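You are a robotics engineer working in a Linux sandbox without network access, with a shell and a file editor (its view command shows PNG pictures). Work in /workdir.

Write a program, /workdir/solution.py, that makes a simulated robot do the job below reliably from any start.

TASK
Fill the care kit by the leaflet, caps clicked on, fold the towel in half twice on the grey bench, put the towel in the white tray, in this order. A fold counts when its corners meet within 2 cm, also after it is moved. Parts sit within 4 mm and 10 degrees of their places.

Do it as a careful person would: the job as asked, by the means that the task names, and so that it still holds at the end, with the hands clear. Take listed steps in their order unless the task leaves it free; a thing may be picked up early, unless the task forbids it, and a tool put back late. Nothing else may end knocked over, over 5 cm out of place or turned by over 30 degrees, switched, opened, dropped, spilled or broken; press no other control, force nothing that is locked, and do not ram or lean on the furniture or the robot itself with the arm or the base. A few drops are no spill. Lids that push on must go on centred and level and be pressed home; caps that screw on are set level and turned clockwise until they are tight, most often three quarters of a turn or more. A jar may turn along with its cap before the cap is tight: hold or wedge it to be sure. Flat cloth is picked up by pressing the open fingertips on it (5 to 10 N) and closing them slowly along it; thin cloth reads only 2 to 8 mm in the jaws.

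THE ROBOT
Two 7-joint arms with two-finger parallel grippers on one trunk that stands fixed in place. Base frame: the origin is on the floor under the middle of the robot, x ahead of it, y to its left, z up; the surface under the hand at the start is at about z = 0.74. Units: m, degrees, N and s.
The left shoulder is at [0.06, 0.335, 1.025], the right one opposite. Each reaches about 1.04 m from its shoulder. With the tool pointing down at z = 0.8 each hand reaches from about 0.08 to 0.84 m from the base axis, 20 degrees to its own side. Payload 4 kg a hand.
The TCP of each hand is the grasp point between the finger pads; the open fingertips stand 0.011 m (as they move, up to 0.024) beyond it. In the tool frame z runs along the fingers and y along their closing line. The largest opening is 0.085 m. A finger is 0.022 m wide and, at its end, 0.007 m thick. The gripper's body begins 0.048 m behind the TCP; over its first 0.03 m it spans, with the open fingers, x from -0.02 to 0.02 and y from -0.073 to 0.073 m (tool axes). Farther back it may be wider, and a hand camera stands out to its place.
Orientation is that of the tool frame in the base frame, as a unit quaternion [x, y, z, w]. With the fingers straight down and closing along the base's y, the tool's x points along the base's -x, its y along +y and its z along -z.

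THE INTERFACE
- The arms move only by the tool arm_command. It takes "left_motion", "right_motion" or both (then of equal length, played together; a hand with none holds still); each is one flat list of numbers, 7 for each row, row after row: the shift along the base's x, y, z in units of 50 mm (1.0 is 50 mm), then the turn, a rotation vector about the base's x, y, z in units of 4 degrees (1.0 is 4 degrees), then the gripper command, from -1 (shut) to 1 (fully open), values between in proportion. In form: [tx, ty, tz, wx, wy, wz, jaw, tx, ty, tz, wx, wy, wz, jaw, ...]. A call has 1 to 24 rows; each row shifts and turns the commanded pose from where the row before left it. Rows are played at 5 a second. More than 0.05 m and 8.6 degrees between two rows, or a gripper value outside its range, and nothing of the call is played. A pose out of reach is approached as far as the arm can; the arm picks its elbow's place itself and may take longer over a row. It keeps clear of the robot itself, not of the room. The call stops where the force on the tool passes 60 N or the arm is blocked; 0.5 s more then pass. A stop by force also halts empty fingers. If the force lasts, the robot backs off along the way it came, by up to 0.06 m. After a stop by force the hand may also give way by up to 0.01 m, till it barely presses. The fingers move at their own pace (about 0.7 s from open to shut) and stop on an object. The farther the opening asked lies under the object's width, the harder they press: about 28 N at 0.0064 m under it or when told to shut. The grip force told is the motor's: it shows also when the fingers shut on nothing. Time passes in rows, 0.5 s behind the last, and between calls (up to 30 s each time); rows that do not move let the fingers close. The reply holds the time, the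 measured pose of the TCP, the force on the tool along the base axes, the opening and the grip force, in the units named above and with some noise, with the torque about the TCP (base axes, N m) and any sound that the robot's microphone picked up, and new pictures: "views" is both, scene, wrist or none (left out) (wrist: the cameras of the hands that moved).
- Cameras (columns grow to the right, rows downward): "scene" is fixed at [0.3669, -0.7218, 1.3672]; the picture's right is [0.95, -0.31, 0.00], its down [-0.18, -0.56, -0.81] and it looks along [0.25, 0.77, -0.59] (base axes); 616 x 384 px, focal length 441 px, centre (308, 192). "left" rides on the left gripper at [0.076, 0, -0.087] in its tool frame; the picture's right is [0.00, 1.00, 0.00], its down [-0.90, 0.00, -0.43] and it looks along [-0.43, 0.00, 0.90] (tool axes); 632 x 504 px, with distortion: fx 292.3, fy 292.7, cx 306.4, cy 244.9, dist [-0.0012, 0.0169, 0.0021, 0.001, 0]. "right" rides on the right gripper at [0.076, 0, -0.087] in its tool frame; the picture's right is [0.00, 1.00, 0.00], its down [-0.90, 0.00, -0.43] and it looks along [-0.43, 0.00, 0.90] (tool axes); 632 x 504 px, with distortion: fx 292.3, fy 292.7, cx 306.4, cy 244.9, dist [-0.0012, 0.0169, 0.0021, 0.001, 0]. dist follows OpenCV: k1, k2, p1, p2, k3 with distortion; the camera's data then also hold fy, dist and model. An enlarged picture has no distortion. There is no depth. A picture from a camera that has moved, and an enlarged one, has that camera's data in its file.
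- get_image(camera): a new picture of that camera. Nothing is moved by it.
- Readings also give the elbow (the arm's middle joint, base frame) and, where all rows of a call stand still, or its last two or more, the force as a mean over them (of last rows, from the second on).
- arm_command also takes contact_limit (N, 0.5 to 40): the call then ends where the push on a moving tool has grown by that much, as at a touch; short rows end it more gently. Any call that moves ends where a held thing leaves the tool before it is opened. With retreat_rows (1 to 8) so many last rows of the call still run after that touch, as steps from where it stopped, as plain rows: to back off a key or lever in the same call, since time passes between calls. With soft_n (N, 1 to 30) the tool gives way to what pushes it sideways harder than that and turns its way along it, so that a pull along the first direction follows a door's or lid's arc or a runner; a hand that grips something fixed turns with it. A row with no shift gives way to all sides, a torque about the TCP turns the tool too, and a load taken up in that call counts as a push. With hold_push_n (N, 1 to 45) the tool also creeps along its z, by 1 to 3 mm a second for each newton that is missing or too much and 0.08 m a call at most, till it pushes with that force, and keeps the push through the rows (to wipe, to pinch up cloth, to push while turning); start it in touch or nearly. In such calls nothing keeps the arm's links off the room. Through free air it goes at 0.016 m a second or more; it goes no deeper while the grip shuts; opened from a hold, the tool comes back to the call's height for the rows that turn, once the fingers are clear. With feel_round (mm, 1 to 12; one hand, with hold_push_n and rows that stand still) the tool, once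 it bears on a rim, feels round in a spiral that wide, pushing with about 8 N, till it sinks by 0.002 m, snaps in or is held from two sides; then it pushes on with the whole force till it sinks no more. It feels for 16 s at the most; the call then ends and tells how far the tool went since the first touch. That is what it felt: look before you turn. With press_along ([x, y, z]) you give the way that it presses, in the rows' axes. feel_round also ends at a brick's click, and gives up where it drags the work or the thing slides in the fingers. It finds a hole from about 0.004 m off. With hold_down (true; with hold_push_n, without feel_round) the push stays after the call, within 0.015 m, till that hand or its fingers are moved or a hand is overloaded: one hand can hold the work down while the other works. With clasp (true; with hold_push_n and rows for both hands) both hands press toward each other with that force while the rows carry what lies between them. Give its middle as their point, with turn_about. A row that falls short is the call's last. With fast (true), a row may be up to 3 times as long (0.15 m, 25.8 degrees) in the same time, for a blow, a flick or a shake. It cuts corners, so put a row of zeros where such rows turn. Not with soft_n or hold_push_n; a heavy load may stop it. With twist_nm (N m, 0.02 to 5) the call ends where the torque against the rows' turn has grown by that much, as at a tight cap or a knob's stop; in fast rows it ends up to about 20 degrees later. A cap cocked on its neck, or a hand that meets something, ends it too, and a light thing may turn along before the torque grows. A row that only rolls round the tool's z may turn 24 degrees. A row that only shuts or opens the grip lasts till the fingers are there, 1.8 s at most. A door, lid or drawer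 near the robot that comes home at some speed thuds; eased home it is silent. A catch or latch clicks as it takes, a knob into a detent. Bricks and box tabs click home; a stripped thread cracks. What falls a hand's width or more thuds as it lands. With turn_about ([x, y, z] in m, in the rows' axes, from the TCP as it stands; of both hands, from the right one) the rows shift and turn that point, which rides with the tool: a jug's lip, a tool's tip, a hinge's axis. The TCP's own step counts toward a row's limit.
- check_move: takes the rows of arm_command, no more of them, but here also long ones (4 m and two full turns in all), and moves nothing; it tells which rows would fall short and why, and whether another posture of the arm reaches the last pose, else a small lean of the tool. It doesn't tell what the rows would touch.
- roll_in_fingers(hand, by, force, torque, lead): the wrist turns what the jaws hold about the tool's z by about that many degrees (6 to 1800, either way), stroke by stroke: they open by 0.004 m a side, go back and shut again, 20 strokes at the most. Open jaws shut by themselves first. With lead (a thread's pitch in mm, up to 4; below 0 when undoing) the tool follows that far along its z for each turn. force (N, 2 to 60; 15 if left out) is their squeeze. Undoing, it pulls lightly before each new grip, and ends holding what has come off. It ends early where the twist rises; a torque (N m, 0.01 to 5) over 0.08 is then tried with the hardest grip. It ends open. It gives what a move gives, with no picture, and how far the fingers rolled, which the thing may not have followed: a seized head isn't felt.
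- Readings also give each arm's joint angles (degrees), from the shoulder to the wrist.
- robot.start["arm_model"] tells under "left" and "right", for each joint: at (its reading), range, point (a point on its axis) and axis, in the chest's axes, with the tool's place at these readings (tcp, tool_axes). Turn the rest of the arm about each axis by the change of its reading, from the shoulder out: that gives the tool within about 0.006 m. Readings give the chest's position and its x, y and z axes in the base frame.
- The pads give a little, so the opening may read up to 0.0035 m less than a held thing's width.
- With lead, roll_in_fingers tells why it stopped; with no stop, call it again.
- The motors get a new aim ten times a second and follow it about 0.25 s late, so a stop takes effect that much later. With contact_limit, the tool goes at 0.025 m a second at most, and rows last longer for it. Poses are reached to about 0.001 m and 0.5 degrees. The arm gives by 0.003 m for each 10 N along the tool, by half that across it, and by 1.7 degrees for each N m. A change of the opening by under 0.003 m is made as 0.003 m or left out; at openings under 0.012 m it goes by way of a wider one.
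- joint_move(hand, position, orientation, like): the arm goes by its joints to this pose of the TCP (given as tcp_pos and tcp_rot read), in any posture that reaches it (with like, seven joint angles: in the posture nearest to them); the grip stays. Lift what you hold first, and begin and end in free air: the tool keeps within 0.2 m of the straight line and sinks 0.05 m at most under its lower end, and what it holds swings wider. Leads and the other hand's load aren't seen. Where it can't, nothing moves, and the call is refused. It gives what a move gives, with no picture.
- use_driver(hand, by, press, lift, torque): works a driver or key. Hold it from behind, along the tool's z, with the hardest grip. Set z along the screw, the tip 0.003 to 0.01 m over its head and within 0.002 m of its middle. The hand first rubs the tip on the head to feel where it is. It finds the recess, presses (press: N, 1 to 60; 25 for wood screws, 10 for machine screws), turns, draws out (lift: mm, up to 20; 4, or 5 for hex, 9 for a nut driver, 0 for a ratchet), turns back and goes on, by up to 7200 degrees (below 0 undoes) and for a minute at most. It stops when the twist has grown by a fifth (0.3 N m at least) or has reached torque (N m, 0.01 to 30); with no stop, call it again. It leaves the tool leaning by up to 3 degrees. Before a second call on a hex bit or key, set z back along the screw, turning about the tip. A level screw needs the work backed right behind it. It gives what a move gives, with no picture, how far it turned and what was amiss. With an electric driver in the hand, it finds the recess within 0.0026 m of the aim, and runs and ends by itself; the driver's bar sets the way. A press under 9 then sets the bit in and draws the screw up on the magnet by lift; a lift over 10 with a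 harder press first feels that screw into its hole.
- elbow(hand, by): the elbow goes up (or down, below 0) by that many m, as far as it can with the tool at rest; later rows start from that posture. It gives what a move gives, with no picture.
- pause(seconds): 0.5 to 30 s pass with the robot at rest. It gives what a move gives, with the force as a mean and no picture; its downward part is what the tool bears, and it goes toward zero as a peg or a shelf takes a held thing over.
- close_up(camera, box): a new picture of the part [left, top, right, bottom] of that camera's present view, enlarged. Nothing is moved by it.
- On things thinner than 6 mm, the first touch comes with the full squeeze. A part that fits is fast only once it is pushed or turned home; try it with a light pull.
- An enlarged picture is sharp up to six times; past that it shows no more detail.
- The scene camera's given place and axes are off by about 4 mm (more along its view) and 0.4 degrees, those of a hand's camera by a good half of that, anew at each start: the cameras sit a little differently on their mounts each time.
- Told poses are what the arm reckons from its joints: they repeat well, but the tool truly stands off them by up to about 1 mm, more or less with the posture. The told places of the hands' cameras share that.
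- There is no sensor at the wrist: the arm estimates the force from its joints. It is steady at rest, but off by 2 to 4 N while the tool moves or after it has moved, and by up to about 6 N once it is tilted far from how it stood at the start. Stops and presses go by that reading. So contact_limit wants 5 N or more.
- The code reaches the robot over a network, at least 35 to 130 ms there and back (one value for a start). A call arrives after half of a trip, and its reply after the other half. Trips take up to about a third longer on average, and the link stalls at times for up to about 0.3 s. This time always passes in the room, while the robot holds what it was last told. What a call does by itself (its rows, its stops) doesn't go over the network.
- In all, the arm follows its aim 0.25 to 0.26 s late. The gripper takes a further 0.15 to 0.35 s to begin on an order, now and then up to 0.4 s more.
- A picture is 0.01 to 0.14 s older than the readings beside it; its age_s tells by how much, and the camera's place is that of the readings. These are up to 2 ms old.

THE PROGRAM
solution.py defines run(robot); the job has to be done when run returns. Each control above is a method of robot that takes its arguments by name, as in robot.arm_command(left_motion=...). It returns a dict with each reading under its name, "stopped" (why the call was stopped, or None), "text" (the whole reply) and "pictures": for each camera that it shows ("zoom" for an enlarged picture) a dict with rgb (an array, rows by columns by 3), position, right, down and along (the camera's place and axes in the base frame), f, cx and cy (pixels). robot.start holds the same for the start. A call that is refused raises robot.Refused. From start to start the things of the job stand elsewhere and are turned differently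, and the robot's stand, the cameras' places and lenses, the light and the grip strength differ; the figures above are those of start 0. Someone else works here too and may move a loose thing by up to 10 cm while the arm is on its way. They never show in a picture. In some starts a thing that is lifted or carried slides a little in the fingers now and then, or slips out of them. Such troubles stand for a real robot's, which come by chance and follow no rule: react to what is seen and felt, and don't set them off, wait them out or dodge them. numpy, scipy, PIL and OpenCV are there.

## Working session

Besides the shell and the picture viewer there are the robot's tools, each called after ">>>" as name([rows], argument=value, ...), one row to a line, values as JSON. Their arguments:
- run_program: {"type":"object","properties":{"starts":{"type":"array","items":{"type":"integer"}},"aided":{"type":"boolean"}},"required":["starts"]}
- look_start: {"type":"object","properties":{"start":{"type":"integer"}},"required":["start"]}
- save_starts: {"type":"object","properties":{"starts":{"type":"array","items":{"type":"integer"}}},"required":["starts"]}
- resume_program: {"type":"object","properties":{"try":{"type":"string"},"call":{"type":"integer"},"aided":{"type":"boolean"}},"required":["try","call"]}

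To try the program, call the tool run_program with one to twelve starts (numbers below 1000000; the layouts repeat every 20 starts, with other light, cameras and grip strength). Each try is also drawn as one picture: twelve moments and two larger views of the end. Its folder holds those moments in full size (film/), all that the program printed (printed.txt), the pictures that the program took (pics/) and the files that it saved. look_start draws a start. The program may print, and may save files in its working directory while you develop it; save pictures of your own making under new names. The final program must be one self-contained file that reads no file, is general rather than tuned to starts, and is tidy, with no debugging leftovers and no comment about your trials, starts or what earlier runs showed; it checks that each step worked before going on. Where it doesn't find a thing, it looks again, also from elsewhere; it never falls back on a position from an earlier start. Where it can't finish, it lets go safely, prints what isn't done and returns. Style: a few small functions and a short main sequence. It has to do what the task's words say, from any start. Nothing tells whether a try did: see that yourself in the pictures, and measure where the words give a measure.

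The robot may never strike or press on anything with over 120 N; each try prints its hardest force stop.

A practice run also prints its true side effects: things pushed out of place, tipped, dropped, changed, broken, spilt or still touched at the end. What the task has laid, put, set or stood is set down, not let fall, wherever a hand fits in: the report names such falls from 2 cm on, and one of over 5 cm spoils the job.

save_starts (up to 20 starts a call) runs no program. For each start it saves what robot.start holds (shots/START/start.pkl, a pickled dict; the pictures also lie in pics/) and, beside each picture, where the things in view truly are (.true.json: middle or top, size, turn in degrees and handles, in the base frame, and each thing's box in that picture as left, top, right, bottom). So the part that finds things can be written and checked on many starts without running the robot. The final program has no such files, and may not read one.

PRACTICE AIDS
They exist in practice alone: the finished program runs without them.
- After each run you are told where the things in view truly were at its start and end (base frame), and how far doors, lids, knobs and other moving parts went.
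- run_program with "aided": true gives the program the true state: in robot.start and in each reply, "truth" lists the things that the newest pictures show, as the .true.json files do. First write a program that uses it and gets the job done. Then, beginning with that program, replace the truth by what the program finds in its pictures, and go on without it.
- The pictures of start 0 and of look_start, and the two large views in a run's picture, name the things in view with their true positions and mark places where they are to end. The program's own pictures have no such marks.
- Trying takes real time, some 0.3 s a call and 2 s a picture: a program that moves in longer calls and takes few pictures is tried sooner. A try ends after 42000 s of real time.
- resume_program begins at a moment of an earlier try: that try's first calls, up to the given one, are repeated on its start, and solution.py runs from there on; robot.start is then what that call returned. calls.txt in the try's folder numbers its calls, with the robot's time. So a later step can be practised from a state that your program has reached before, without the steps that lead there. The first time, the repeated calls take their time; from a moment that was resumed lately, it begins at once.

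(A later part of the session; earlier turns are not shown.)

```bash
cd /workdir && ls && wc -l src/*.py
```

```text
__pycache__
build.sh
cal011.pkl
cv.py
dev.py
dr.py
drape.py
ed.py
exp_air.py
exp_air2.py
exp_air3.py
exp_face.py
exp_flap.py
exp_fold.py
exp_fold2.py
exp_grip.py
exp_kit1.py
exp_kit2.py
exp_kit20.py
exp_lab.py
exp_lay.py
exp_pat.py
exp_reach.py
exp_reach2.py
exp_reach3.py
exp_reach4.py
exp_rel.py
exp_rel2.py
exp_towel1.py
exp_towel10.py
exp_towel11.py
exp_towel12.py
exp_towel13.py
exp_towel14.py
exp_towel15.py
exp_towel16.py
exp_towel17.py
exp_towel18.py
exp_towel19.py
exp_towel2.py
exp_towel20.py
exp_towel3.py
exp_towel4.py
exp_towel5.py
exp_towel6.py
exp_towel7.py
exp_towel8.py
exp_towel9.py
f2.py
f3.py
fake.py
final.py
final_063.py
flank_set.pkl
flank_set.py
freeze.sh
j2.py
j3.py
jl.py
js.py
k10.py
k9.py
kd.py
kin.py
kl.py
lg.py
lib0.py
lk.py
lv.py
m1.py
m2.py
m3.py
m4.py
make_final.py
mont.py
old_a_base1.py
old_b_kit1.py
old_c_towel1.py
old_c_towel2.py
old_c_towel3.py
old_c_towel4.py
old_c_towel5.py
old_c_towel6.py
old_c_towel7.py
old_src10
old_src11
old_src12
old_src13
old_src14
old_src15
old_src16
old_src17
old_src18
old_src19
old_src8
old_src9
pe.py
pf.py
pics
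pv.py
pv2.py
pv3.py
queue.txt
runs
shots
smoke_towel.py
sol.py
sol_062.py
sol_070.py
sol_077.py
sol_078.py
sol_079.py
solution.py
src
src_062
src_063
src_070
src_077
src_078
src_079
src_pre_fallen
start0
t1.py
t10.py
t11.py
t11b.py
t11h.py
t12.py
t13.py
t14.py
t15.py
t16.py
t17.py
t18.py
t19.py
t2.py
t20.py
t21.py
t22.py
t23.py
t24.py
t25.py
t26.py
t27.py
t28.py
t29.py
t3.py
t30.py
t31.py
t32.py
t33.py
t34.py
t35.py
t36.py
t37.py
t38.py
t39.py
t4.py
t40.py
t41.py
t42.py
t43.py
t44.py
t45.py
t46.py
t47.py
t48.py
t5.py
t50.py
t51.py
t52.py
t53.py
t54.py
t55.py
t56.py
t57.py
t58.py
t59.py
t6.py
t7.py
t8.py
t9.py
tl.py
tl2.py
trays.json
truth.py
v1.py
v2.py
v3.py
v5.py
variant.py
viz
vz.py
z1.py
z2.py
   391 src/a_base.py
   679 src/b_kit.py
   300 src/c_towel.py
   616 src/d_fold.py
    34 src/e_main.py
  2020 total
```

```bash
cd /workdir && cat src/b_kit.py
```

```text
# ---------------------------------------------------------------- the kit

FLOOR_Z = BENCH_Z + 0.004
RIM_Z = BENCH_Z + 0.022
TRAY_HALF = np.array([0.100, 0.155])
FOAM_EDGE = 0.0422
INSIDE = TRAY_HALF - 0.0025
HOLE_Z = FLOOR_Z + 0.002
POCKET = np.array([0.0, (FOAM_EDGE - INSIDE[1]) / 2])
CLEAR_Z = FLOOR_Z + 0.108
HOVER_Z = CLEAR_Z + 0.025
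JAW_PLAY = 0.014
QUARTER_TURN = (28.0, -62.0)
HUES = {"red": 2, "orange": 28, "yellow": 50, "green": 124, "blue": -141, "purple": -87}


class Part:
    """A round part. Its shape is a list of rings (height, radius, colour up to the next ring), in mm.
    It goes into the foam hole at hole, in the tray's frame, or onto the part named by onto.
    Standing, it is gripped down to the height grip; fallen, by the point of its axis that is middle from its foot."""

    def __init__(self, name, shape, grip, hole=None, onto=None, seat=0.0):
        self.name, self.onto = name, onto
        self.rings = np.array([ring[:2] for ring in shape]) / 1000
        self.colours = [ring[2] for ring in shape]
        self.mark = next(colour for colour in self.colours if colour in HUES)
        self.height = self.rings[-1, 0]
        self.grip, self.seat = grip / 1000, seat / 1000
        self.width, self.middle = 2 * self.radius(self.grip), max(0.4 * self.height, 0.0135)
        self.hole = None if hole is None else np.array(hole) / 1000

    def radius(self, above):
        """The largest radius from a height upward."""
        z, r = self.rings.T
        return max(np.interp(above, z, r), r[z >= above].max(initial=0.0)) if above < self.height else 0.0

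    def middle_height(self, axis):
        """How high its middle is with its top down, to the side or up."""
        return np.interp(axis[2], [-1, 0, 1], [self.height - self.middle, self.width / 2, self.middle])


def cap_shape(radius, height, colour):
    return [(0, radius, colour), (height - 1.3, radius, colour), (height, radius - 1.3, colour)]


PARTS = [
    Part("mist bottle", [(0, 15, "white"), (20, 15, "blue"), (46, 15, "white"), (50, 15, "white"), (55, 9.3, "white"),
                         (63, 9, "white"), (64, 6, "white"), (74, 5.6, "white")], 27, hole=(-64, 124.2)),
    Part("blower", [(0, 17.5, "black"), (20, 17.5, "black"), (30, 20.7, "black"), (40, 21, "black"), (50, 18.5, "black"),
                    (58, 12.5, "black"), (63, 6, "red"), (92, 2, "red")], 30, hole=(0, 123.7)),
    Part("dropper", [(0, 11.5, "white"), (20, 11.5, "green"), (38, 11.5, "white"), (40, 11.5, "white"), (44, 6.5, "white"),
                     (50, 6.3, "white"), (53, 3.2, "white"), (60, 1.7, "white")], 22, hole=(64, 123.8)),
    Part("swab tube", [(0, 13, "yellow"), (24, 13, "yellow"), (52, 13, "white"), (62, 13, "white")], 32, hole=(64, 70.3)),
    Part("brush", [(0, 10, "purple"), (34, 10, "purple"), (36, 7.7, "white"), (42.5, 7.5, "white"), (43, 5.7, "black"),
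                   (51, 6.4, "black"), (58, 4.2, "black")], 21, hole=(0, 68.3)),
    Part("grease pot", [(0, 16, "white"), (16, 16, "orange"), (25, 16, "white"), (27, 16, "white"), (28, 13.5, "white"),
                        (34, 13.3, "white")], 19, hole=(-64, 70.4)),
    Part("purple cap", cap_shape(10, 26, "purple"), 8, onto="brush", seat=36),
    Part("orange lid", cap_shape(16.5, 11, "orange"), 2.5, onto="grease pot", seat=28),
    Part("green cap", cap_shape(9, 20, "green"), 5, onto="dropper", seat=44),
    Part("blue cap", cap_shape(12, 24, "blue"), 7, onto="mist bottle", seat=54),
]
PART = {part.name: part for part in PARTS}


def foam_template(yaw, cell):
    """The foam with its holes and a margin round it, as a plan."""
    middle = (FOAM_EDGE + INSIDE[1]) / 2
    xy = to_frame(np.array([0.0, 0.0, yaw]), Plan((0, 0), 0.13, cell, 0.0).points)
    beyond = (np.abs(xy) - [INSIDE[0], INSIDE[1] - middle]).max(axis=-1)
    image = np.where(beyond < 0, 1.0, -1.0) * (beyond < 0.018)
    for part in PARTS:
        if part.hole is not None:
            image[np.linalg.norm(xy - part.hole + [0.0, middle], axis=-1) < part.rings[0, 1]] = 0.0
    return image.astype(np.float32), middle


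def tray_edges(tray, camera):
    """The steps from dark to light at the rim and the foam."""
    xs, ys = np.linspace(-0.085, 0.085, 30), np.linspace(-0.14, 0.14, 50)
    foam_z = FLOOR_Z if to_frame(tray, camera)[1] < FOAM_EDGE else RIM_Z
    return ([(side * INSIDE[0], y, RIM_Z, side, 0) for side in (-1, 1) for y in ys]
            + [(x, side * INSIDE[1], RIM_Z, 0, side) for side in (-1, 1) for x in xs]
            + [(x, FOAM_EDGE, foam_z, 0, -1) for x in xs])


def find_tray(picture):
    """The tray's (x, y, yaw) from its foam and rim, or None."""
    plan = Plan((0.55, -0.2), 0.7, 0.004, RIM_Z)
    rgb = balanced(picture, blur=1.5)
    foam = (np.abs(np.log(rgb[..., 2] / rgb[..., 0]) - 0.17) < 0.13) & (np.abs(rgb[..., 1] - 0.48) < 0.27)
    foam = plan.draw(picture, foam.astype(np.float32) - 0.4) * in_view(picture, project(picture, plan.points))
    guesses = []
    for yaw in range(0, 180, 4):
        template, middle = foam_template(yaw, plan.cell)
        fit = cv2.matchTemplate(foam, template / np.abs(template).sum(), cv2.TM_CCORR)
        index = np.array(np.unravel_index(fit.argmax(), fit.shape)) + len(template) // 2
        guesses += [(fit.max(), (*plan.place(index) - middle * heading(y + 90), y)) for y in (yaw, yaw + 180)]
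    fits = [fit_edges(tray_edges, [picture], np.array(tray), np.zeros(6), 0.012) for _, tray in sorted(guesses)[-4:]]
    tray, _, share = max(fits, key=lambda fit: fit[2])
    return tray if share > 0.6 else None


def colour_maps(picture):
    """For each colour's name, how much each pixel looks like it, from 0 to 1."""
    rgb = np.log(balanced(picture, blur=0.6))
    warm, lime = rgb[..., 0] - rgb[..., 1:].mean(axis=-1), 0.866 * (rgb[..., 1] - rgb[..., 2])
    hue = np.degrees(np.arctan2(lime, warm))
    vivid = np.clip((np.hypot(warm, lime) - 0.15) / 0.1, 0, 1)
    dark = np.clip((-0.75 - rgb.max(axis=-1)) / 0.3, 0, 1)
    maps = {name: vivid * np.exp(-(wrap(hue - own) / 18) ** 4) for name, own in HUES.items()}
    return dict(maps, black=dark, white=(1 - vivid) * (1 - dark))


def likeness(part, picture, feet):
    """For each foot place, how well the part's colours fit there (up to 1), and whether it is in view."""
    if "maps" not in picture:
        picture["maps"] = colour_maps(picture)
    maps = picture["maps"]
    sight = picture["position"] - feet - part.height / 2 * UP
    sight /= np.linalg.norm(sight, axis=1, keepdims=True)
    facing = np.arctan2(sight[:, 1], sight[:, 0])[:, None]

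    def seen(colour, z, r, angles):
        turn = facing + np.radians(angles)
        points = feet[:, None] + np.stack([r * np.cos(turn), r * np.sin(turn), np.full(turn.shape, z)], axis=-1)
        return sample(maps[colour], project(picture, points)).mean(axis=1)

    sums = {colour: np.zeros((2, len(feet))) for colour in part.colours}
    rings = np.vstack([part.rings, [part.height, 0.0]])
    for colour, low, high in zip(part.colours, rings, rings[1:]):
        area = np.maximum((high - low)[0] * np.linalg.norm(sight[:, :2], axis=1) - (high - low)[1] * sight[:, 2], 0.0)
        for share in (0.25, 0.75):
            sums[colour] += [area * seen(colour, *(low + share * (high - low)), [-50, -20, 20, 50]), area]
    score = np.prod([(0.1 + 0.9 * total / (area + 1e-5)) ** (0.5 if colour == "white" else 1)
                     for colour, (total, area) in sums.items()], axis=0)
    z = part.rings[part.colours.index(part.mark), 0]
    around = seen(part.mark, z, part.radius(z) + 0.005, [-90, -45, 0, 45, 90]) * 0.7
    around += seen(part.mark, part.height, part.radius(z) + 0.005, [-135, 135, 180]) * 0.3
    return score * (1 - around), in_view(picture, project(picture, feet + part.height / 2 * UP))


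def edge_field(image, soft):
    """Edges as vectors of doubled direction, so that their polarity does not count."""
    image = cv2.GaussianBlur(image.astype(np.float32), (0, 0), 1.5)
    gy, gx = np.gradient(image, axis=(0, 1))
    field = np.stack([(gx * gx - gy * gy).sum(axis=-1), (2 * gx * gy).sum(axis=-1)], axis=-1)
    size = np.sqrt(np.linalg.norm(field, axis=-1, keepdims=True))
    return field / (size * (size + soft) + 1e-9)


def fit_part(part, picture, foot, axes=((1, 0, 0), (0, 1, 0)), reach=0.006):
    """The foot's place, shifted along two axes till the part's outline lies on the picture's edges,
    and how strong those edges are (up to 1). Of a part that stands in its hole, the foam hides the lower end."""
    turn = np.radians(np.arange(0, 360, 7.5))
    hidden = RIM_Z - HOLE_Z if np.isclose(foot[2], HOLE_Z) else 0.0
    rings = np.array([at_height(r * np.stack([np.cos(turn), np.sin(turn)], axis=1), max(z, hidden)) for z, r in part.rings])
    middle = part.height * 0.6 * UP
    pixel = np.linalg.norm(foot + middle - picture["position"]) / picture["f"] / 3
    for margin in (int(reach / pixel), 5):
        circles = project(picture, foot + rings)
        corner = np.floor(circles.min(axis=(0, 1))) - 4
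        size = np.minimum(3 * (np.ceil(circles.max(axis=(0, 1))) + 4 - corner), 900).astype(int)
        drawing = np.zeros((size[1], size[0], 8), np.float32)
        for k, colour in enumerate(part.colours):
            hull = cv2.convexHull(np.round(((circles[k:k + 2].reshape(-1, 2) - corner) * 3 - 0.5) * 16).astype(np.int32))
            drawing[cv2.fillConvexPoly(np.zeros(size[::-1], np.uint8), hull, 1, shift=4) > 0] = np.eye(8)[part.colours.index(colour)]
        template = edge_field(drawing, 1.0)
        grid = (np.moveaxis(np.indices(size + 2 * margin), 0, -1).transpose(1, 0, 2) - margin + 0.5) / 3 + corner
        fit = cv2.matchTemplate(edge_field(sample(np.sqrt(picture["rgb"].astype(np.float32)), grid), 0.25), template, cv2.TM_CCORR)
        peak = np.array(np.unravel_index(fit.argmax(), fit.shape))
        near = np.linalg.norm(np.moveaxis(np.indices(fit.shape), 0, -1) - peak, axis=-1) < 4
        shift = (np.array(ndimage.center_of_mass(near * np.maximum(fit - 0.85 * fit.max(), 1e-9)))[::-1] - margin) / 3
        slopes = (project(picture, foot + middle + 0.001 * np.array(axes)) - project(picture, foot + middle)) / 0.001
        foot = foot + np.linalg.solve(slopes.T, shift) @ np.array(axes)
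    return foot, fit.max() / np.linalg.norm(template, axis=-1).sum()


def free_ground(part, tray, posts):
    """Places for the part's foot on the bench, the tray's floor and its foam, clear of the posts."""
    feet = Plan(tray[:2], 0.29, 0.003, BENCH_Z).points.reshape(-1, 3)
    within = to_frame(tray, feet)
    feet[:, 2] = np.select([(np.abs(within) > TRAY_HALF).any(axis=1), within[:, 1] < FOAM_EDGE], [BENCH_Z, FLOOR_Z], RIM_Z)
    for xy in np.unique(posts[:, :2], axis=0):
        feet = feet[np.linalg.norm(feet[:, :2] - xy, axis=1) > part.width / 2 + 0.008]
    return feet


def scores_at(part, pictures, feet):
    """The part's likeness at each foot place in the two pictures that show it best, and which pictures show each place."""
    scores, seen = np.transpose([np.hstack([likeness(part, picture, some) for some in np.array_split(feet, len(feet) // 15000 + 1)])
                                 for picture in pictures], (1, 0, 2))
    return np.sort(scores * seen, axis=0)[-2:].mean(axis=0), seen.T > 0


def find_standing(part, pictures, feet):
    """How surely the part stands at one of the foot places, and its foot. Colours and outline both count."""
    score, seen = scores_at(part, pictures, feet)
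    found = [(0.0, feet[0])]
    for _ in range(3):
        k = score.argmax()
        fits = [fit_part(part, picture, feet[k]) for picture in itertools.compress(pictures, seen[k])]
        found += [(score[k] * edges ** 2, foot) for foot, edges in fits]
        score[np.linalg.norm(feet - feet[k], axis=1) < 0.015] = 0.0
    return max(found, key=lambda f: f[0])


def find_lying(part, pictures, ground):
    """How surely the part lies on the ground somewhere, its foot and the way to its top.
    For each way, the pictures are turned so that it would stand in them."""
    places = ground[::2] + part.radius(0.0) * UP
    marked = sum(sample(picture["maps"][part.mark], project(picture, places[:, None]))[:, 0] for picture in pictures)
    places = places[marked >= min(1.0, marked.max())]
    band = np.mean([part.rings[k:k + 2, 0] for k, colour in enumerate(part.colours) if colour == part.mark and k + 1 < len(part.rings)])
    guesses, found = [], [(0.0, None, None)]
    for angle in range(0, 360 if part.hole is not None else 180, 5):
        turn = Rotation.from_euler("yz", [90, angle], degrees=True)
        turned = [dict(p, **{key: turn.inv().apply(p[key]) for key in ("position", "right", "down", "along")}) for p in pictures]
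        feet = turn.inv().apply(places) - band * UP
        score, seen = scores_at(part, turned, feet)
        guesses.append((score.max(), turn, feet[score.argmax()], list(itertools.compress(turned, seen[score.argmax()]))))
    for score, turn, guess, turned in sorted(guesses, key=lambda g: -g[0])[:20]:
        fits = [fit_part(part, picture, guess, axes=np.eye(3)[1:]) for picture in turned]
        found += [(score * edges ** 2, turn.apply(foot), turn.apply(UP)) for foot, edges in fits]
    return max(found, key=lambda f: f[0])


def shows_hollow(part, pictures, foot):
    """Whether the upper face of a cap is lit as unevenly as its inside is."""
    face = foot + [at_height(share * part.rings[-1, 1] * heading(np.arange(0, 360, 30)).T, part.height) for share in (0.2, 0.5, 0.8)]
    spreads = [np.log(sample(balanced(picture).sum(axis=2), project(picture, face))).std()
               for picture in pictures if in_view(picture, project(picture, face)).all()]
    print("  hollow", part.name, [round(float(s), 3) for s in spreads])
    return min(spreads, default=0.0) > 0.035


def see_part(part, picture, foot, **options):
    """The foot's exact place if the part stands about there, else None."""
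    foot, edges = fit_part(part, picture, foot, **options)
    like = likeness(part, picture, foot[None])[0]
    print("  see", part.name, round(float(edges), 2), round(float(like[0]), 2))
    return foot if edges > 0.25 and like[0] > 0.15 else None


def grip_pose(part, foot, yaw, tilt):
    """The pose that grips a standing part, with the hand tilted toward its camera by tilt degrees."""
    p = pose(foot, yaw, tilt * heading(yaw), part.width + JAW_PLAY)
    low_corner = 0.011 * abs(np.sin(np.radians(tilt)))
    return changed(p, (part.grip + low_corner) * UP - finger_length(part.width) * rotation(p).apply(UP))


def turning_pose(part, middle, level, yaw, tilt):
    """The pose that grips a part a little past its middle, with the fingers clear of the level below."""
    p = pose(middle, yaw, tilt * heading(yaw), part.width + 0.008)
    p[:3] += (0.005 - finger_length(part.width)) * rotation(p).apply(UP)
    return changed(p, max(level + 0.002 + 0.011 * abs(np.sin(np.radians(tilt))) - fingertip(p)[2], 0.0) * UP)


def hand_boxes(opening):
    """The hand as boxes without an upper end: how far above the fingertips each begins, its middle along x, its half sizes."""
< truncated lines 263-421 >
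..., y, top and radius."""
        posts = []
        for name, (foot, axis) in dict(self.fallen, **{name: (foot, UP) for name, foot in self.feet().items()}).items():
            for z in np.arange(PART[name].height, 0.0, -0.005) if name not in without else ():
                radius = PART[name].radius(z - 0.005)
                posts.append((*foot + z * axis + radius * np.linalg.norm(axis[:2]) * UP, radius))
        return np.reshape(posts, (-1, 4))

    def obstacles(self, *without):
        """The parts, the tray's walls and the foam's edge as posts."""
        wall = [(x, y) for x in np.linspace(-1, 1, 41) for y in (-1, 1, FOAM_EDGE / INSIDE[1])]
        wall += [(x, y) for x in (-1, 1) for y in np.linspace(-1, 1, 61)]
        return np.vstack([self.posts(*without), [(*xy, RIM_Z - 0.003, 0.0) for xy in from_frame(self.tray, wall * INSIDE)]])

    def choose_grip(self, part, source, target):
        """The yaw and tilt that reach both places and keep the hand clearest of the walls and the other parts."""
        posts, way = self.obstacles(part.name, part.onto), np.linspace(0.0, target - source, 6)
        way = np.vstack([way, way + 0.08 * UP])
        choices = []
        for yaw in easy_yaw(self.hand, source) + np.arange(-120, 121, 4.0):
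            for tilt in sorted(range(-21, 22, 3), key=abs):
                grip = grip_pose(part, source, yaw, tilt)
                length = stretch(self.hand, grip, way)
                strain = max(ARM_FOLDED + 0.006 - length.min(), length.max() + 0.004 - ARM_REACH, 0.0)
                if strain == 0.0:
                    break
            gap = min(gap[posts[:, 2] > foot[2] + part.grip + rise - 0.003].min(initial=0.012)
                      for foot in (source, target) for rise, gap in hand_gaps(foot, grip, grip[6], posts))
            choices.append((gap - 10 * strain - 3e-4 * abs(tilt) - 1e-5 * abs(yaw - self.arms.pose[self.hand][3]), yaw, tilt))
        print("  grip", np.round(max(choices), 4).tolist())
        return max(choices)[1:]

    def holds(self, part):
        return abs(self.arms.width(self.hand) - part.width) < 0.004

    def holding(self, foot):
        """The pose that has the held part's foot at a place."""
        return np.r_[foot - rotation(self.grip).apply(self.offset), self.grip[3:]]

    def pick(self, part, foot, turn):
        """Go down to a part that was seen from above, look at it again between the fingers, and grip it. Returns its place."""
        if foot is None:
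            return None
        grip = grip_pose(part, foot, *turn)
        self.go(changed(grip, 0.05 * UP), step=0.03)
        picture = self.look(grip, step=0.01, contact_limit=10)
        foot = None if self.arms.reply["stopped"] else see_part(part, picture, foot, reach=0.004)
        if foot is None:
            return None
        self.grip = changed(grip, opening=part.width - 0.007)
        self.go(self.grip)
        self.offset = rotation(grip).inv().apply(foot - self.arms.position(self.hand)) * [1, 0, 1]
        return foot if self.holds(part) else None

    def carry(self, part, source, target):
        """Take the held part from over one place to over another. Returns the picture from there."""
        route = low_route(part, self.hand, self.holding(source), source, target, self.posts(part.name))
        print("  route", [round(float(p[2] - FLOOR_Z), 3) for p in route[1:3]])
        return self.look(*map(self.holding, route), step=0.02)

    def aim(self, part, picture):
        """Where the held part's foot has to go, by the picture from just over its place; None if
        the part is askew in the fingers or the place is not there."""
        turn = rotation(self.arms.pose[self.hand])
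        held = self.arms.position(self.hand) + turn.apply(self.offset)
        seen = see_part(part, picture, held, axes=(turn.apply([0, 1, 0]), UP), reach=0.01)
        if seen is None or not self.follow_tray(picture):
            return None
        target = self.place_of(part)
        if part.onto:
            base = see_part(PART[part.onto], picture, self.feet()[part.onto], reach=0.003)
            target = target if base is None else base + part.seat * UP
        print("  aim", (turn.inv().apply([seen - held, target - self.place_of(part)]) * 1000).round(1).tolist())
        self.note(part, target - seen)
        return target - (seen - held) * [1, 1, seen[2] < held[2] - 0.003]

    def note(self, part, shift):
        pass

    def lower(self, goal, force, step=0.004):
        """Go down to a touch. Returns how far above the goal that was."""
        self.go(changed(goal, -0.006 * UP), step=step, contact_limit=force)
        return self.arms.position(self.hand)[2] - goal[2]

    def put(self, part, target):
        """Lower the held part into its hole, or onto its neck till it clicks."""
        arms, goal, snaps = self.arms, self.holding(target), self.arms.snaps
        self.go(changed(goal, z=arms.pose[self.hand][2]))
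        above = self.lower(goal, 7)
        print("  above", round(above, 4))
        if above > 0.006 and arms.snaps == snaps:
            self.go(arms.pose[self.hand], rest=2, hold_push_n=8, feel_round=4, press_along=[0.0, 0.0, -1.0])
            arms.sync(self.hand)
            print("  felt")
        if part.onto and arms.snaps == snaps:
            self.lower(changed(arms.pose[self.hand], z=goal[2] - 0.008), 15, 0.002)
        if arms.snaps > snaps:
            self.clicked.add(part.name)

    def release(self, part):
        """Let go and go up. Returns the picture from there."""
        self.go(changed(self.arms.pose[self.hand], opening=part.width + JAW_PLAY))
        here = self.arms.pose[self.hand]
        return self.look(changed(here, 0.04 * UP), changed(here, z=HOVER_Z), step=0.03)

    def press(self, part):
        """Press a cap with the shut fingertips till it clicks. Returns the picture from over it."""
        arms, snaps = self.arms, self.arms.snaps
        top = within_reach(self.hand, pose(self.place_of(part) + (part.height + finger_length(0.0)) * UP, arms.pose[self.hand][3], opening=0.0))
        top[:2] -= finger_length(0.0) * rotation(top).apply(UP)[:2]
        self.go(changed(top, z=HOVER_Z), rest=1)
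        self.go(changed(top, 0.015 * UP), step=0.02)
        for force in (30, 40):
            self.lower(changed(top, -0.025 * UP), force, 0.003)
            if arms.snaps > snaps:
                self.clicked.add(part.name)
                break
        self.rise(HOVER_Z)
        return self.look(changed(top, z=HOVER_Z, opening=OPEN))

    def seated(self, part, picture, pressed=False):
        """Whether the picture shows the part in its place. A cap that is there but has not clicked is pressed."""
        self.follow_tray(picture)
        foot = see_part(part, picture, self.place_of(part))
        if foot is None or np.linalg.norm(foot - self.place_of(part)) > 0.004:
            return False
        if part.onto and part.name not in self.clicked:
            return not pressed and self.seated(part, self.press(part), True)
        self.placed[part.name] = np.r_[to_frame(self.tray, foot), foot[2]]
        self.loose.pop(part.name, None)
        return True

    def fit(self, part):
        """One try at bringing a part to its place, checked by eye."""
        source, others = self.loose[part.name], self.posts(part.name, part.onto)
        if (np.linalg.norm(others[:, :2] - self.place_of(part)[:2], axis=1) < others[:, 3] + part.width / 2).any():
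            return False
        turn = self.choose_grip(part, source, self.place_of(part))
        self.rise(HOVER_Z)
        picture = self.look(changed(grip_pose(part, source, *turn), z=HOVER_Z), step=0.05)
        if np.linalg.norm(source - self.place_of(part)) < 0.004 and self.seated(part, picture):
            return True
        source = self.pick(part, see_part(part, picture, source), turn)
        if source is None:
            self.release(part)
            return False
        picture = self.carry(part, source, self.place_of(part))
        target = self.aim(part, picture) if self.holds(part) else None
        if target is None:
            if self.holds(part):
                self.carry(part, self.place_of(part), source)
                self.lower(self.holding(source), 7)
            self.release(part)
            return False
        del self.loose[part.name]
        self.put(part, target)
        return self.seated(part, self.release(part))

    def choose_lane(self, part, tilt):
        """The place in the tray's empty part and the yaw with most room to lay a part down and tilt the hand over it, or None.
        The hand keeps out of the space beyond the tray, where the leaflet stands."""
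        posts, lanes, low = self.obstacles(part.name), [], min(part.width / 2, part.height - part.middle)
        far = self.tray[0] + np.abs(heading(self.tray[2])) @ TRAY_HALF + 0.03
        for xy in from_frame(self.tray, POCKET + Plan((0, 0), 0.06, 0.02, 0.0).points[..., :2].reshape(-1, 2)):
            for yaw in easy_yaw(self.hand, xy) + np.arange(-110, 111, 10):
                poses = [turning_pose(part, at_height(xy, FLOOR_Z + low), FLOOR_Z, yaw, share * tilt) for share in (1.0, 0.5, 0.0)]
                wrist = poses[0][:3] - WRIST_TO_TCP * rotation(poses[0]).apply(UP)
                if wrist[0] < far and all(at_ease(self.hand, changed(poses[0], up * UP)) for up in (0.0, 0.11)):
                    room = min(0.012, far - xy[0] + 0.12 * heading(yaw)[0], *[hand_room(p, posts) for p in poses],
                               lying_room(part, xy, -np.sign(tilt) * heading(yaw), posts))
                    lanes.append((room - 2e-5 * abs(yaw - easy_yaw(self.hand, xy)), xy, yaw))
        room, xy, yaw = max(lanes, key=lambda lane: lane[0], default=(-1.0, None, None))
        print("  lane", round(room, 4), xy, yaw)
        return (xy, yaw) if room > -0.003 else None

    def roll_aside(self, part, middle, axis):
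        """Roll a lying part a little toward its freer side with the shut fingertips, if there is room."""
        posts, easy = self.obstacles(part.name), easy_yaw(self.hand, middle)
        room, way = max([(lying_room(part, middle + 0.014 * way, axis, posts), way) for way in np.cross(axis, [UP, -UP])], key=lambda r: r[0])
        top = pose(middle + (part.width / 2 + finger_length(0.0)) * UP, easy + wrap(2 * (bearing(way) - easy)) / 2, opening=0.0)
        print("  roll", round(room, 4), way.round(2), round(hand_room(top, posts), 4))
        if room > 0.0 and min(hand_room(changed(top, far * way), posts) for far in (0.0, 0.024)) > -0.002:
            self.go(changed(top, z=HOVER_Z), changed(top, 0.02 * UP), step=0.03)
            self.lower(top, 5)
            self.go(changed(self.arms.pose[self.hand], 0.024 * way), step=0.006)

    def shift(self, part, grip, middle, axis, lane, tilt):
        """Grip a part by its middle and let go of it in a lane, with the hand at another tilt.
        Returns its middle and the way to its top, or None if it was not held."""
        arms, (xy, yaw) = self.arms, lane
        self.go(grip, step=0.01, contact_limit=10)
        if not arms.reply["stopped"]:
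            self.go(changed(grip, opening=part.width - 0.007))
        goal = pose(at_height(xy, FLOOR_Z), yaw, tilt * heading(yaw), part.width - 0.007)
        turn = rotation(goal) * rotation(grip).inv()
        end = goal[:3] + part.middle_height(turn.apply(axis)) * UP
        goal[:3] = end - turn.apply(middle - grip[:3])
        if self.holds(part):
            self.rise(HOVER_Z)
            self.go(changed(goal, z=HOVER_Z), changed(goal, 0.012 * UP), step=0.03)
            self.lower(goal, 6)
        held = self.holds(part)
        print("  shift", held, round(arms.width(self.hand) - part.width, 4), (self.arms.position(self.hand) - goal[:3]).round(4))
        self.go(changed(arms.pose[self.hand], opening=grip[6]))
        return (end, turn.apply(axis)) if held else None

    def quarter_turn(self, part, middle, axis):
        """Bring a fallen part to a free lane, grip it there with the hand tilted, and turn its top up by a right angle.
        Returns what shift does. A part that has no room for the fingers is only rolled aside."""
        posts, level = self.obstacles(part.name), middle[2] - part.middle_height(axis)
        yaws = [y for y in easy_yaw(self.hand, middle) + np.arange(-95, 96, 2.0) if abs(heading(y + 90) @ axis[:2]) < 0.02]
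        grip = max([turning_pose(part, middle, level, yaw, 0.0) for yaw in yaws],
                   key=lambda p: min(hand_room(p, posts), 0.004) - 1e-5 * abs(p[3] - easy_yaw(self.hand, middle)))
        if hand_room(grip, posts) <= 0.0 and axis[2] > -0.5:
            return self.roll_aside(part, middle, axis)
        tilts = QUARTER_TURN[::1 if axis[:2] @ heading(grip[3]) < 0.5 else -1]
        lanes = [self.choose_lane(part, tilt) for tilt in tilts]
        if None in lanes:
            return None
        self.go(changed(grip, z=HOVER_Z), changed(grip, 0.03 * UP), step=0.04)
        lying = self.shift(part, grip, middle, axis, lanes[0], 0.0)
        if lying:
            grip = turning_pose(part, lying[0], FLOOR_Z, lanes[0][1], tilts[0])
            self.go(changed(self.arms.pose[self.hand], 0.008 * UP), changed(grip, 0.008 * UP), step=0.02)
            lying = self.shift(part, grip, *lying, lanes[1], tilts[1])
        here = self.arms.pose[self.hand]
        self.go(changed(here, -0.025 * rotation(here).apply(UP)), step=0.02)
        return lying

    def stand_up(self, part):
        """One try at standing a fallen part on its foot."""
        foot, axis = self.fallen[part.name]
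        lying = foot + part.middle * axis, axis
        while lying and lying[1][2] < 0.5:
            self.rise(HOVER_Z)
            lying = self.quarter_turn(part, *lying)

    def put_down(self):
        """Set down what the hand may hold, and go up."""
        here = self.arms.pose[self.hand]
        if self.arms.width(self.hand) > here[6] + 0.002:
            self.lower(changed(here, z=BENCH_Z + 0.025), 7)
            self.go(changed(self.arms.pose[self.hand], opening=self.arms.width(self.hand) + JAW_PLAY))
        self.rise(HOVER_Z)

    def fill(self):
        """Place the parts in turn. One that has fallen, or did not go in, waits for the others."""
        tries = collections.Counter()
        self.survey()
        while missing := [part for part in PARTS if part.name not in self.placed and part.onto in (None, *self.placed)]:
            part = min(missing, key=lambda p: tries[p.name] + 1.5 * (p.name not in self.loose))
            tries[part.name] += 1
            print(part.name)
            if tries[part.name] > 7:
                raise Failed(f"the {part.name} is not in its place")
            if part.name in self.fallen:
                self.stand_up(part)
            if part.name not in self.loose or not self.fit(part):
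                self.survey()
```

```bash
cd /workdir && sed -n 258,425p src/b_kit.py
```

```text
    return changed(p, max(level + 0.002 + 0.011 * abs(np.sin(np.radians(tilt))) - fingertip(p)[2], 0.0) * UP)


def hand_boxes(opening):
    """The hand as boxes without an upper end: how far above the fingertips each begins, its middle along x, its half sizes."""
    half = opening / 2
    return ((0.0, 0.0, 0.011, half + 0.008), (0.022, 0.0, 0.014, half + 0.018), (0.036, 0.0, 0.02, half + 0.031),
            (0.06, 0.0, 0.02, 0.068), (0.095, 0.0, 0.04, 0.068), (0.078, 0.06, 0.05, 0.068))


def hand_gaps(xy, grip, opening, posts):
    """For each box of a nearly upright hand turned as in grip: how far above the fingertips it begins, and its level
    distance to each post (x, y, top, radius) when the fingertips stand at xy."""
    axes = np.array([-heading(grip[3]), heading(grip[3] + 90)])
    slope = np.sin(np.radians(-grip[4:6] @ axes[0]))
    d = (posts[:, :2] - xy[..., None, :2]) @ axes.T
    for rise, out, *size in hand_boxes(opening):
        beyond = np.abs(d - [out + (rise + 0.01) * slope, 0.0]) - size
        yield rise - out * slope - (size[0] - 0.011) * abs(slope), np.linalg.norm(np.maximum(beyond, 0.0), axis=-1) - posts[:, 3]


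def hand_room(p, posts):
    """The distance from the hand, in any pose, to the nearest of the posts' tops."""
    d = rotation(p).inv().apply(posts[:, :3] + 0.004 * UP - fingertip(p))
    return np.min([np.linalg.norm(np.maximum(np.c_[np.abs(d[:, :2] - [out, 0.0]) - size, d[:, 2] + rise], 0.0), axis=1) - posts[:, 3]
                   for rise, out, *size in hand_boxes(p[6])])


def lying_room(part, middle, axis, posts):
    """The level distance from a lying part to the nearest post."""
    return min(np.min(np.linalg.norm(posts[:, :2] - middle[:2] - (z - part.middle) * axis[:2], axis=1) - posts[:, 3]) - part.radius(z)
               for z in np.arange(0.005, part.height, 0.012))


def low_route(part, hand, grip, source, target, posts):
    """Places for a held part's foot that lead from over source, where the hand's pose is grip,
    to over target as low as the posts allow."""
    plan = Plan((source + target) / 2, np.linalg.norm(source - target) / 2 + 0.03, 0.005, source[2])
    reach = np.linalg.norm(plan.points[..., None, :2] - posts[:, :2], axis=-1) - posts[:, 3] - part.radius(0.0)
    needed = np.max([np.where(gap < 0.009, posts[:, 2] - rise - part.grip, RIM_Z).max(axis=-1, initial=RIM_Z)
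                     for rise, gap in [(-part.grip, reach), *hand_gaps(plan.points, grip, part.width, posts)]], axis=0) + 0.01
    length = stretch(hand, grip, at_height(plan.points, needed) - source)
    awkward = (length < ARM_FOLDED) | (length > ARM_REACH)
    corners = plan.points[::2, ::2].reshape(-1, 3)[:, :2]
    heights, costs = [], 0.0
    for end in (source, target):
        cells = tuple(np.moveaxis(np.round(plan.index(np.linspace(end[:2], corners, 50))).astype(int), -1, 0))
        heights.append(needed[cells].max(axis=0))
        costs += (np.linalg.norm(corners - end[:2], axis=1) + 0.02) * (heights[-1] - FLOOR_Z) + awkward[cells].sum(axis=0)
    k = np.argmin(costs)
    return [at_height(xy, z[k]) for xy, z in zip((source, corners[k], corners[k], target), np.repeat(heights, 2, axis=0))]


class Kit:
    """Fills the kit with the right hand. A part is loose (its foot), fallen (its foot and the way to its top)
    or placed (its foot in the tray's frame)."""

    def __init__(self, arms):
        self.arms, self.hand = arms, "right"
        self.tray = None
        self.loose, self.fallen, self.placed = {}, {}, {}
        self.clicked = set()
        self.grip, self.offset = None, np.zeros(3)
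        self.skews = itertools.cycle([0, 20, -20])

    def go(self, *poses, **options):
        return self.arms.go(self.hand, *[within_reach(self.hand, p) for p in poses], **options)

    def look(self, *poses, **options):
        """Move, and return the hand's picture from there."""
        self.go(*poses, rest=1, views="wrist", **options)
        return self.arms.seen(self.hand)

    def rise(self, z):
        here = self.arms.pose[self.hand]
        if here[2] < z - 0.01:
            self.go(changed(here, z=min(here[2] + 0.04, z)), changed(here, z=z), step=0.03)

    def views_round(self, tray, distance):
        """Pictures of a place from three sides, then of both ends of the tray from low down."""
        hand, opening = self.hand, self.arms.pose[self.hand][6]
        yaws = easy_yaw(hand, tray) + np.array([-95, 0, 95]) + next(self.skews)
        if self.arms.pose[hand][3] > yaws[1]:
            yaws = yaws[::-1]
        poses = [view_pose(at_height(from_frame(tray, [0.0, y]), RIM_Z), distance, yaw, lean, 16, opening)
                 for yaw, y, lean in zip(yaws, (0.0, -0.04, 0.0), (-10, -4, -10))]
        poses += [pose(at_height(from_frame(tray, [0.0, y]), HOVER_Z + distance - 0.3), yaw, opening=opening)
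                  for yaw, y in ((yaws[2], -0.1), (yaws[2], 0.1), (yaws[1], 0.1))]
        self.rise(CLEAR_Z + 0.1)
        for p in poses:
            self.look(p, step=0.05)
            yield self.arms.reply["pictures"][hand]

    def survey_tray(self):
        """Find the tray, and measure it and the camera's mounting in pictures from all round it."""
        pictures = list(self.arms.reply.get("pictures", {}).values())[::-1]
        searches = [np.array([x, y, 0.0]) for x, y in ((0.5, -0.3), (0.45, 0.0), (0.45, -0.55))]
        for _ in range(6):
            found = next((tray for tray in map(find_tray, pictures) if tray is not None), None)
            guess = self.tray if found is None else found
            if guess is None and not searches:
                break
            pictures = list(self.views_round(searches.pop(0), 0.42) if guess is None else self.views_round(guess, 0.32))
            self.tray = None
            if guess is not None:
                tray, mount, share = fit_edges(tray_edges, pictures, guess, self.arms.mount[self.hand], 0.012)
                print("survey", tray.round(4).tolist(), (mount * 1000).round(1), round(share, 2))
                if share > 0.7:
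                    self.tray, self.arms.mount[self.hand] = tray, mount
                    return [remounted(picture, mount) for picture in pictures]
        raise Failed("the tray was not found")

    def survey(self):
        """Find the tray and every part that is not yet in its place. One that has moved in the tray may have fallen."""
        before = {name: to_frame(self.tray, foot) for name, foot in self.loose.items()}
        first, pictures = self.tray is None, self.survey_tray()
        self.loose, self.fallen = {}, {}
        for part in sorted(PARTS, key=lambda p: (p.name != "orange lid", p.onto is not None)):
            if part.name in self.placed:
                continue
            feet = ground = free_ground(part, self.tray, self.posts())
            if part.onto in (None, *self.placed):
                place = self.place_of(part)
                feet = np.vstack([feet[np.linalg.norm(feet[:, :2] - place[:2], axis=1) > 0.004], place])
            worth, foot = find_standing(part, pictures, feet)
            moved = not first and np.linalg.norm(before.get(part.name, 9.0) - to_frame(self.tray, foot)) > 0.003
            rival, *lying = find_lying(part, pictures, ground) if moved or worth < 0.03 else (0.0,)
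            print("  found", part.name, round(float(worth), 3), round(float(rival), 3))
            if rival > max(worth, 0.03):
                self.fallen[part.name] = lying
            elif worth > 0.03 and moved and part.onto and shows_hollow(part, pictures, foot):
                self.fallen[part.name] = foot + part.height * UP, -UP
            elif worth > 0.03:
                self.loose[part.name] = foot
        self.note(None, pictures)

    def feet(self):
        return dict(self.loose, **{name: at_height(from_frame(self.tray, p), p[2]) for name, p in self.placed.items()})

    def place_of(self, part):
        if part.onto:
            return self.feet()[part.onto] + part.seat * UP
        return at_height(from_frame(self.tray, part.hole), HOLE_Z)

    def follow_tray(self, picture):
        """Measure the tray anew. False if it is no longer where it was."""
        tray, _, share = fit_edges(tray_edges, [picture], self.tray, np.zeros(6), 0.005)
        print("  tray", ((tray - self.tray) * [1000, 1000, 1]).round(1), round(share, 2))
        if share > 0.5:
            self.tray = tray
        return share > 0.5

    def locate_tray(self):
        """Where the tray stands now. The hand comes back to where it waits."""
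        waiting = self.arms.pose[self.hand]
        view = view_pose(at_height(self.tray, RIM_Z), 0.36, easy_yaw(self.hand, self.tray), -4, 16)
        if not self.follow_tray(self.look(view, step=0.05)):
            self.survey_tray()
            self.rise(waiting[2])
        self.go(waiting, step=0.05)
        return self.tray

    def posts(self, *without):
        """The parts as upright posts: x, y, top and radius."""
        posts = []
        for name, (foot, axis) in dict(self.fallen, **{name: (foot, UP) for name, foot in self.feet().items()}).items():
            for z in np.arange(PART[name].height, 0.0, -0.005) if name not in without else ():
                radius = PART[name].radius(z - 0.005)
```

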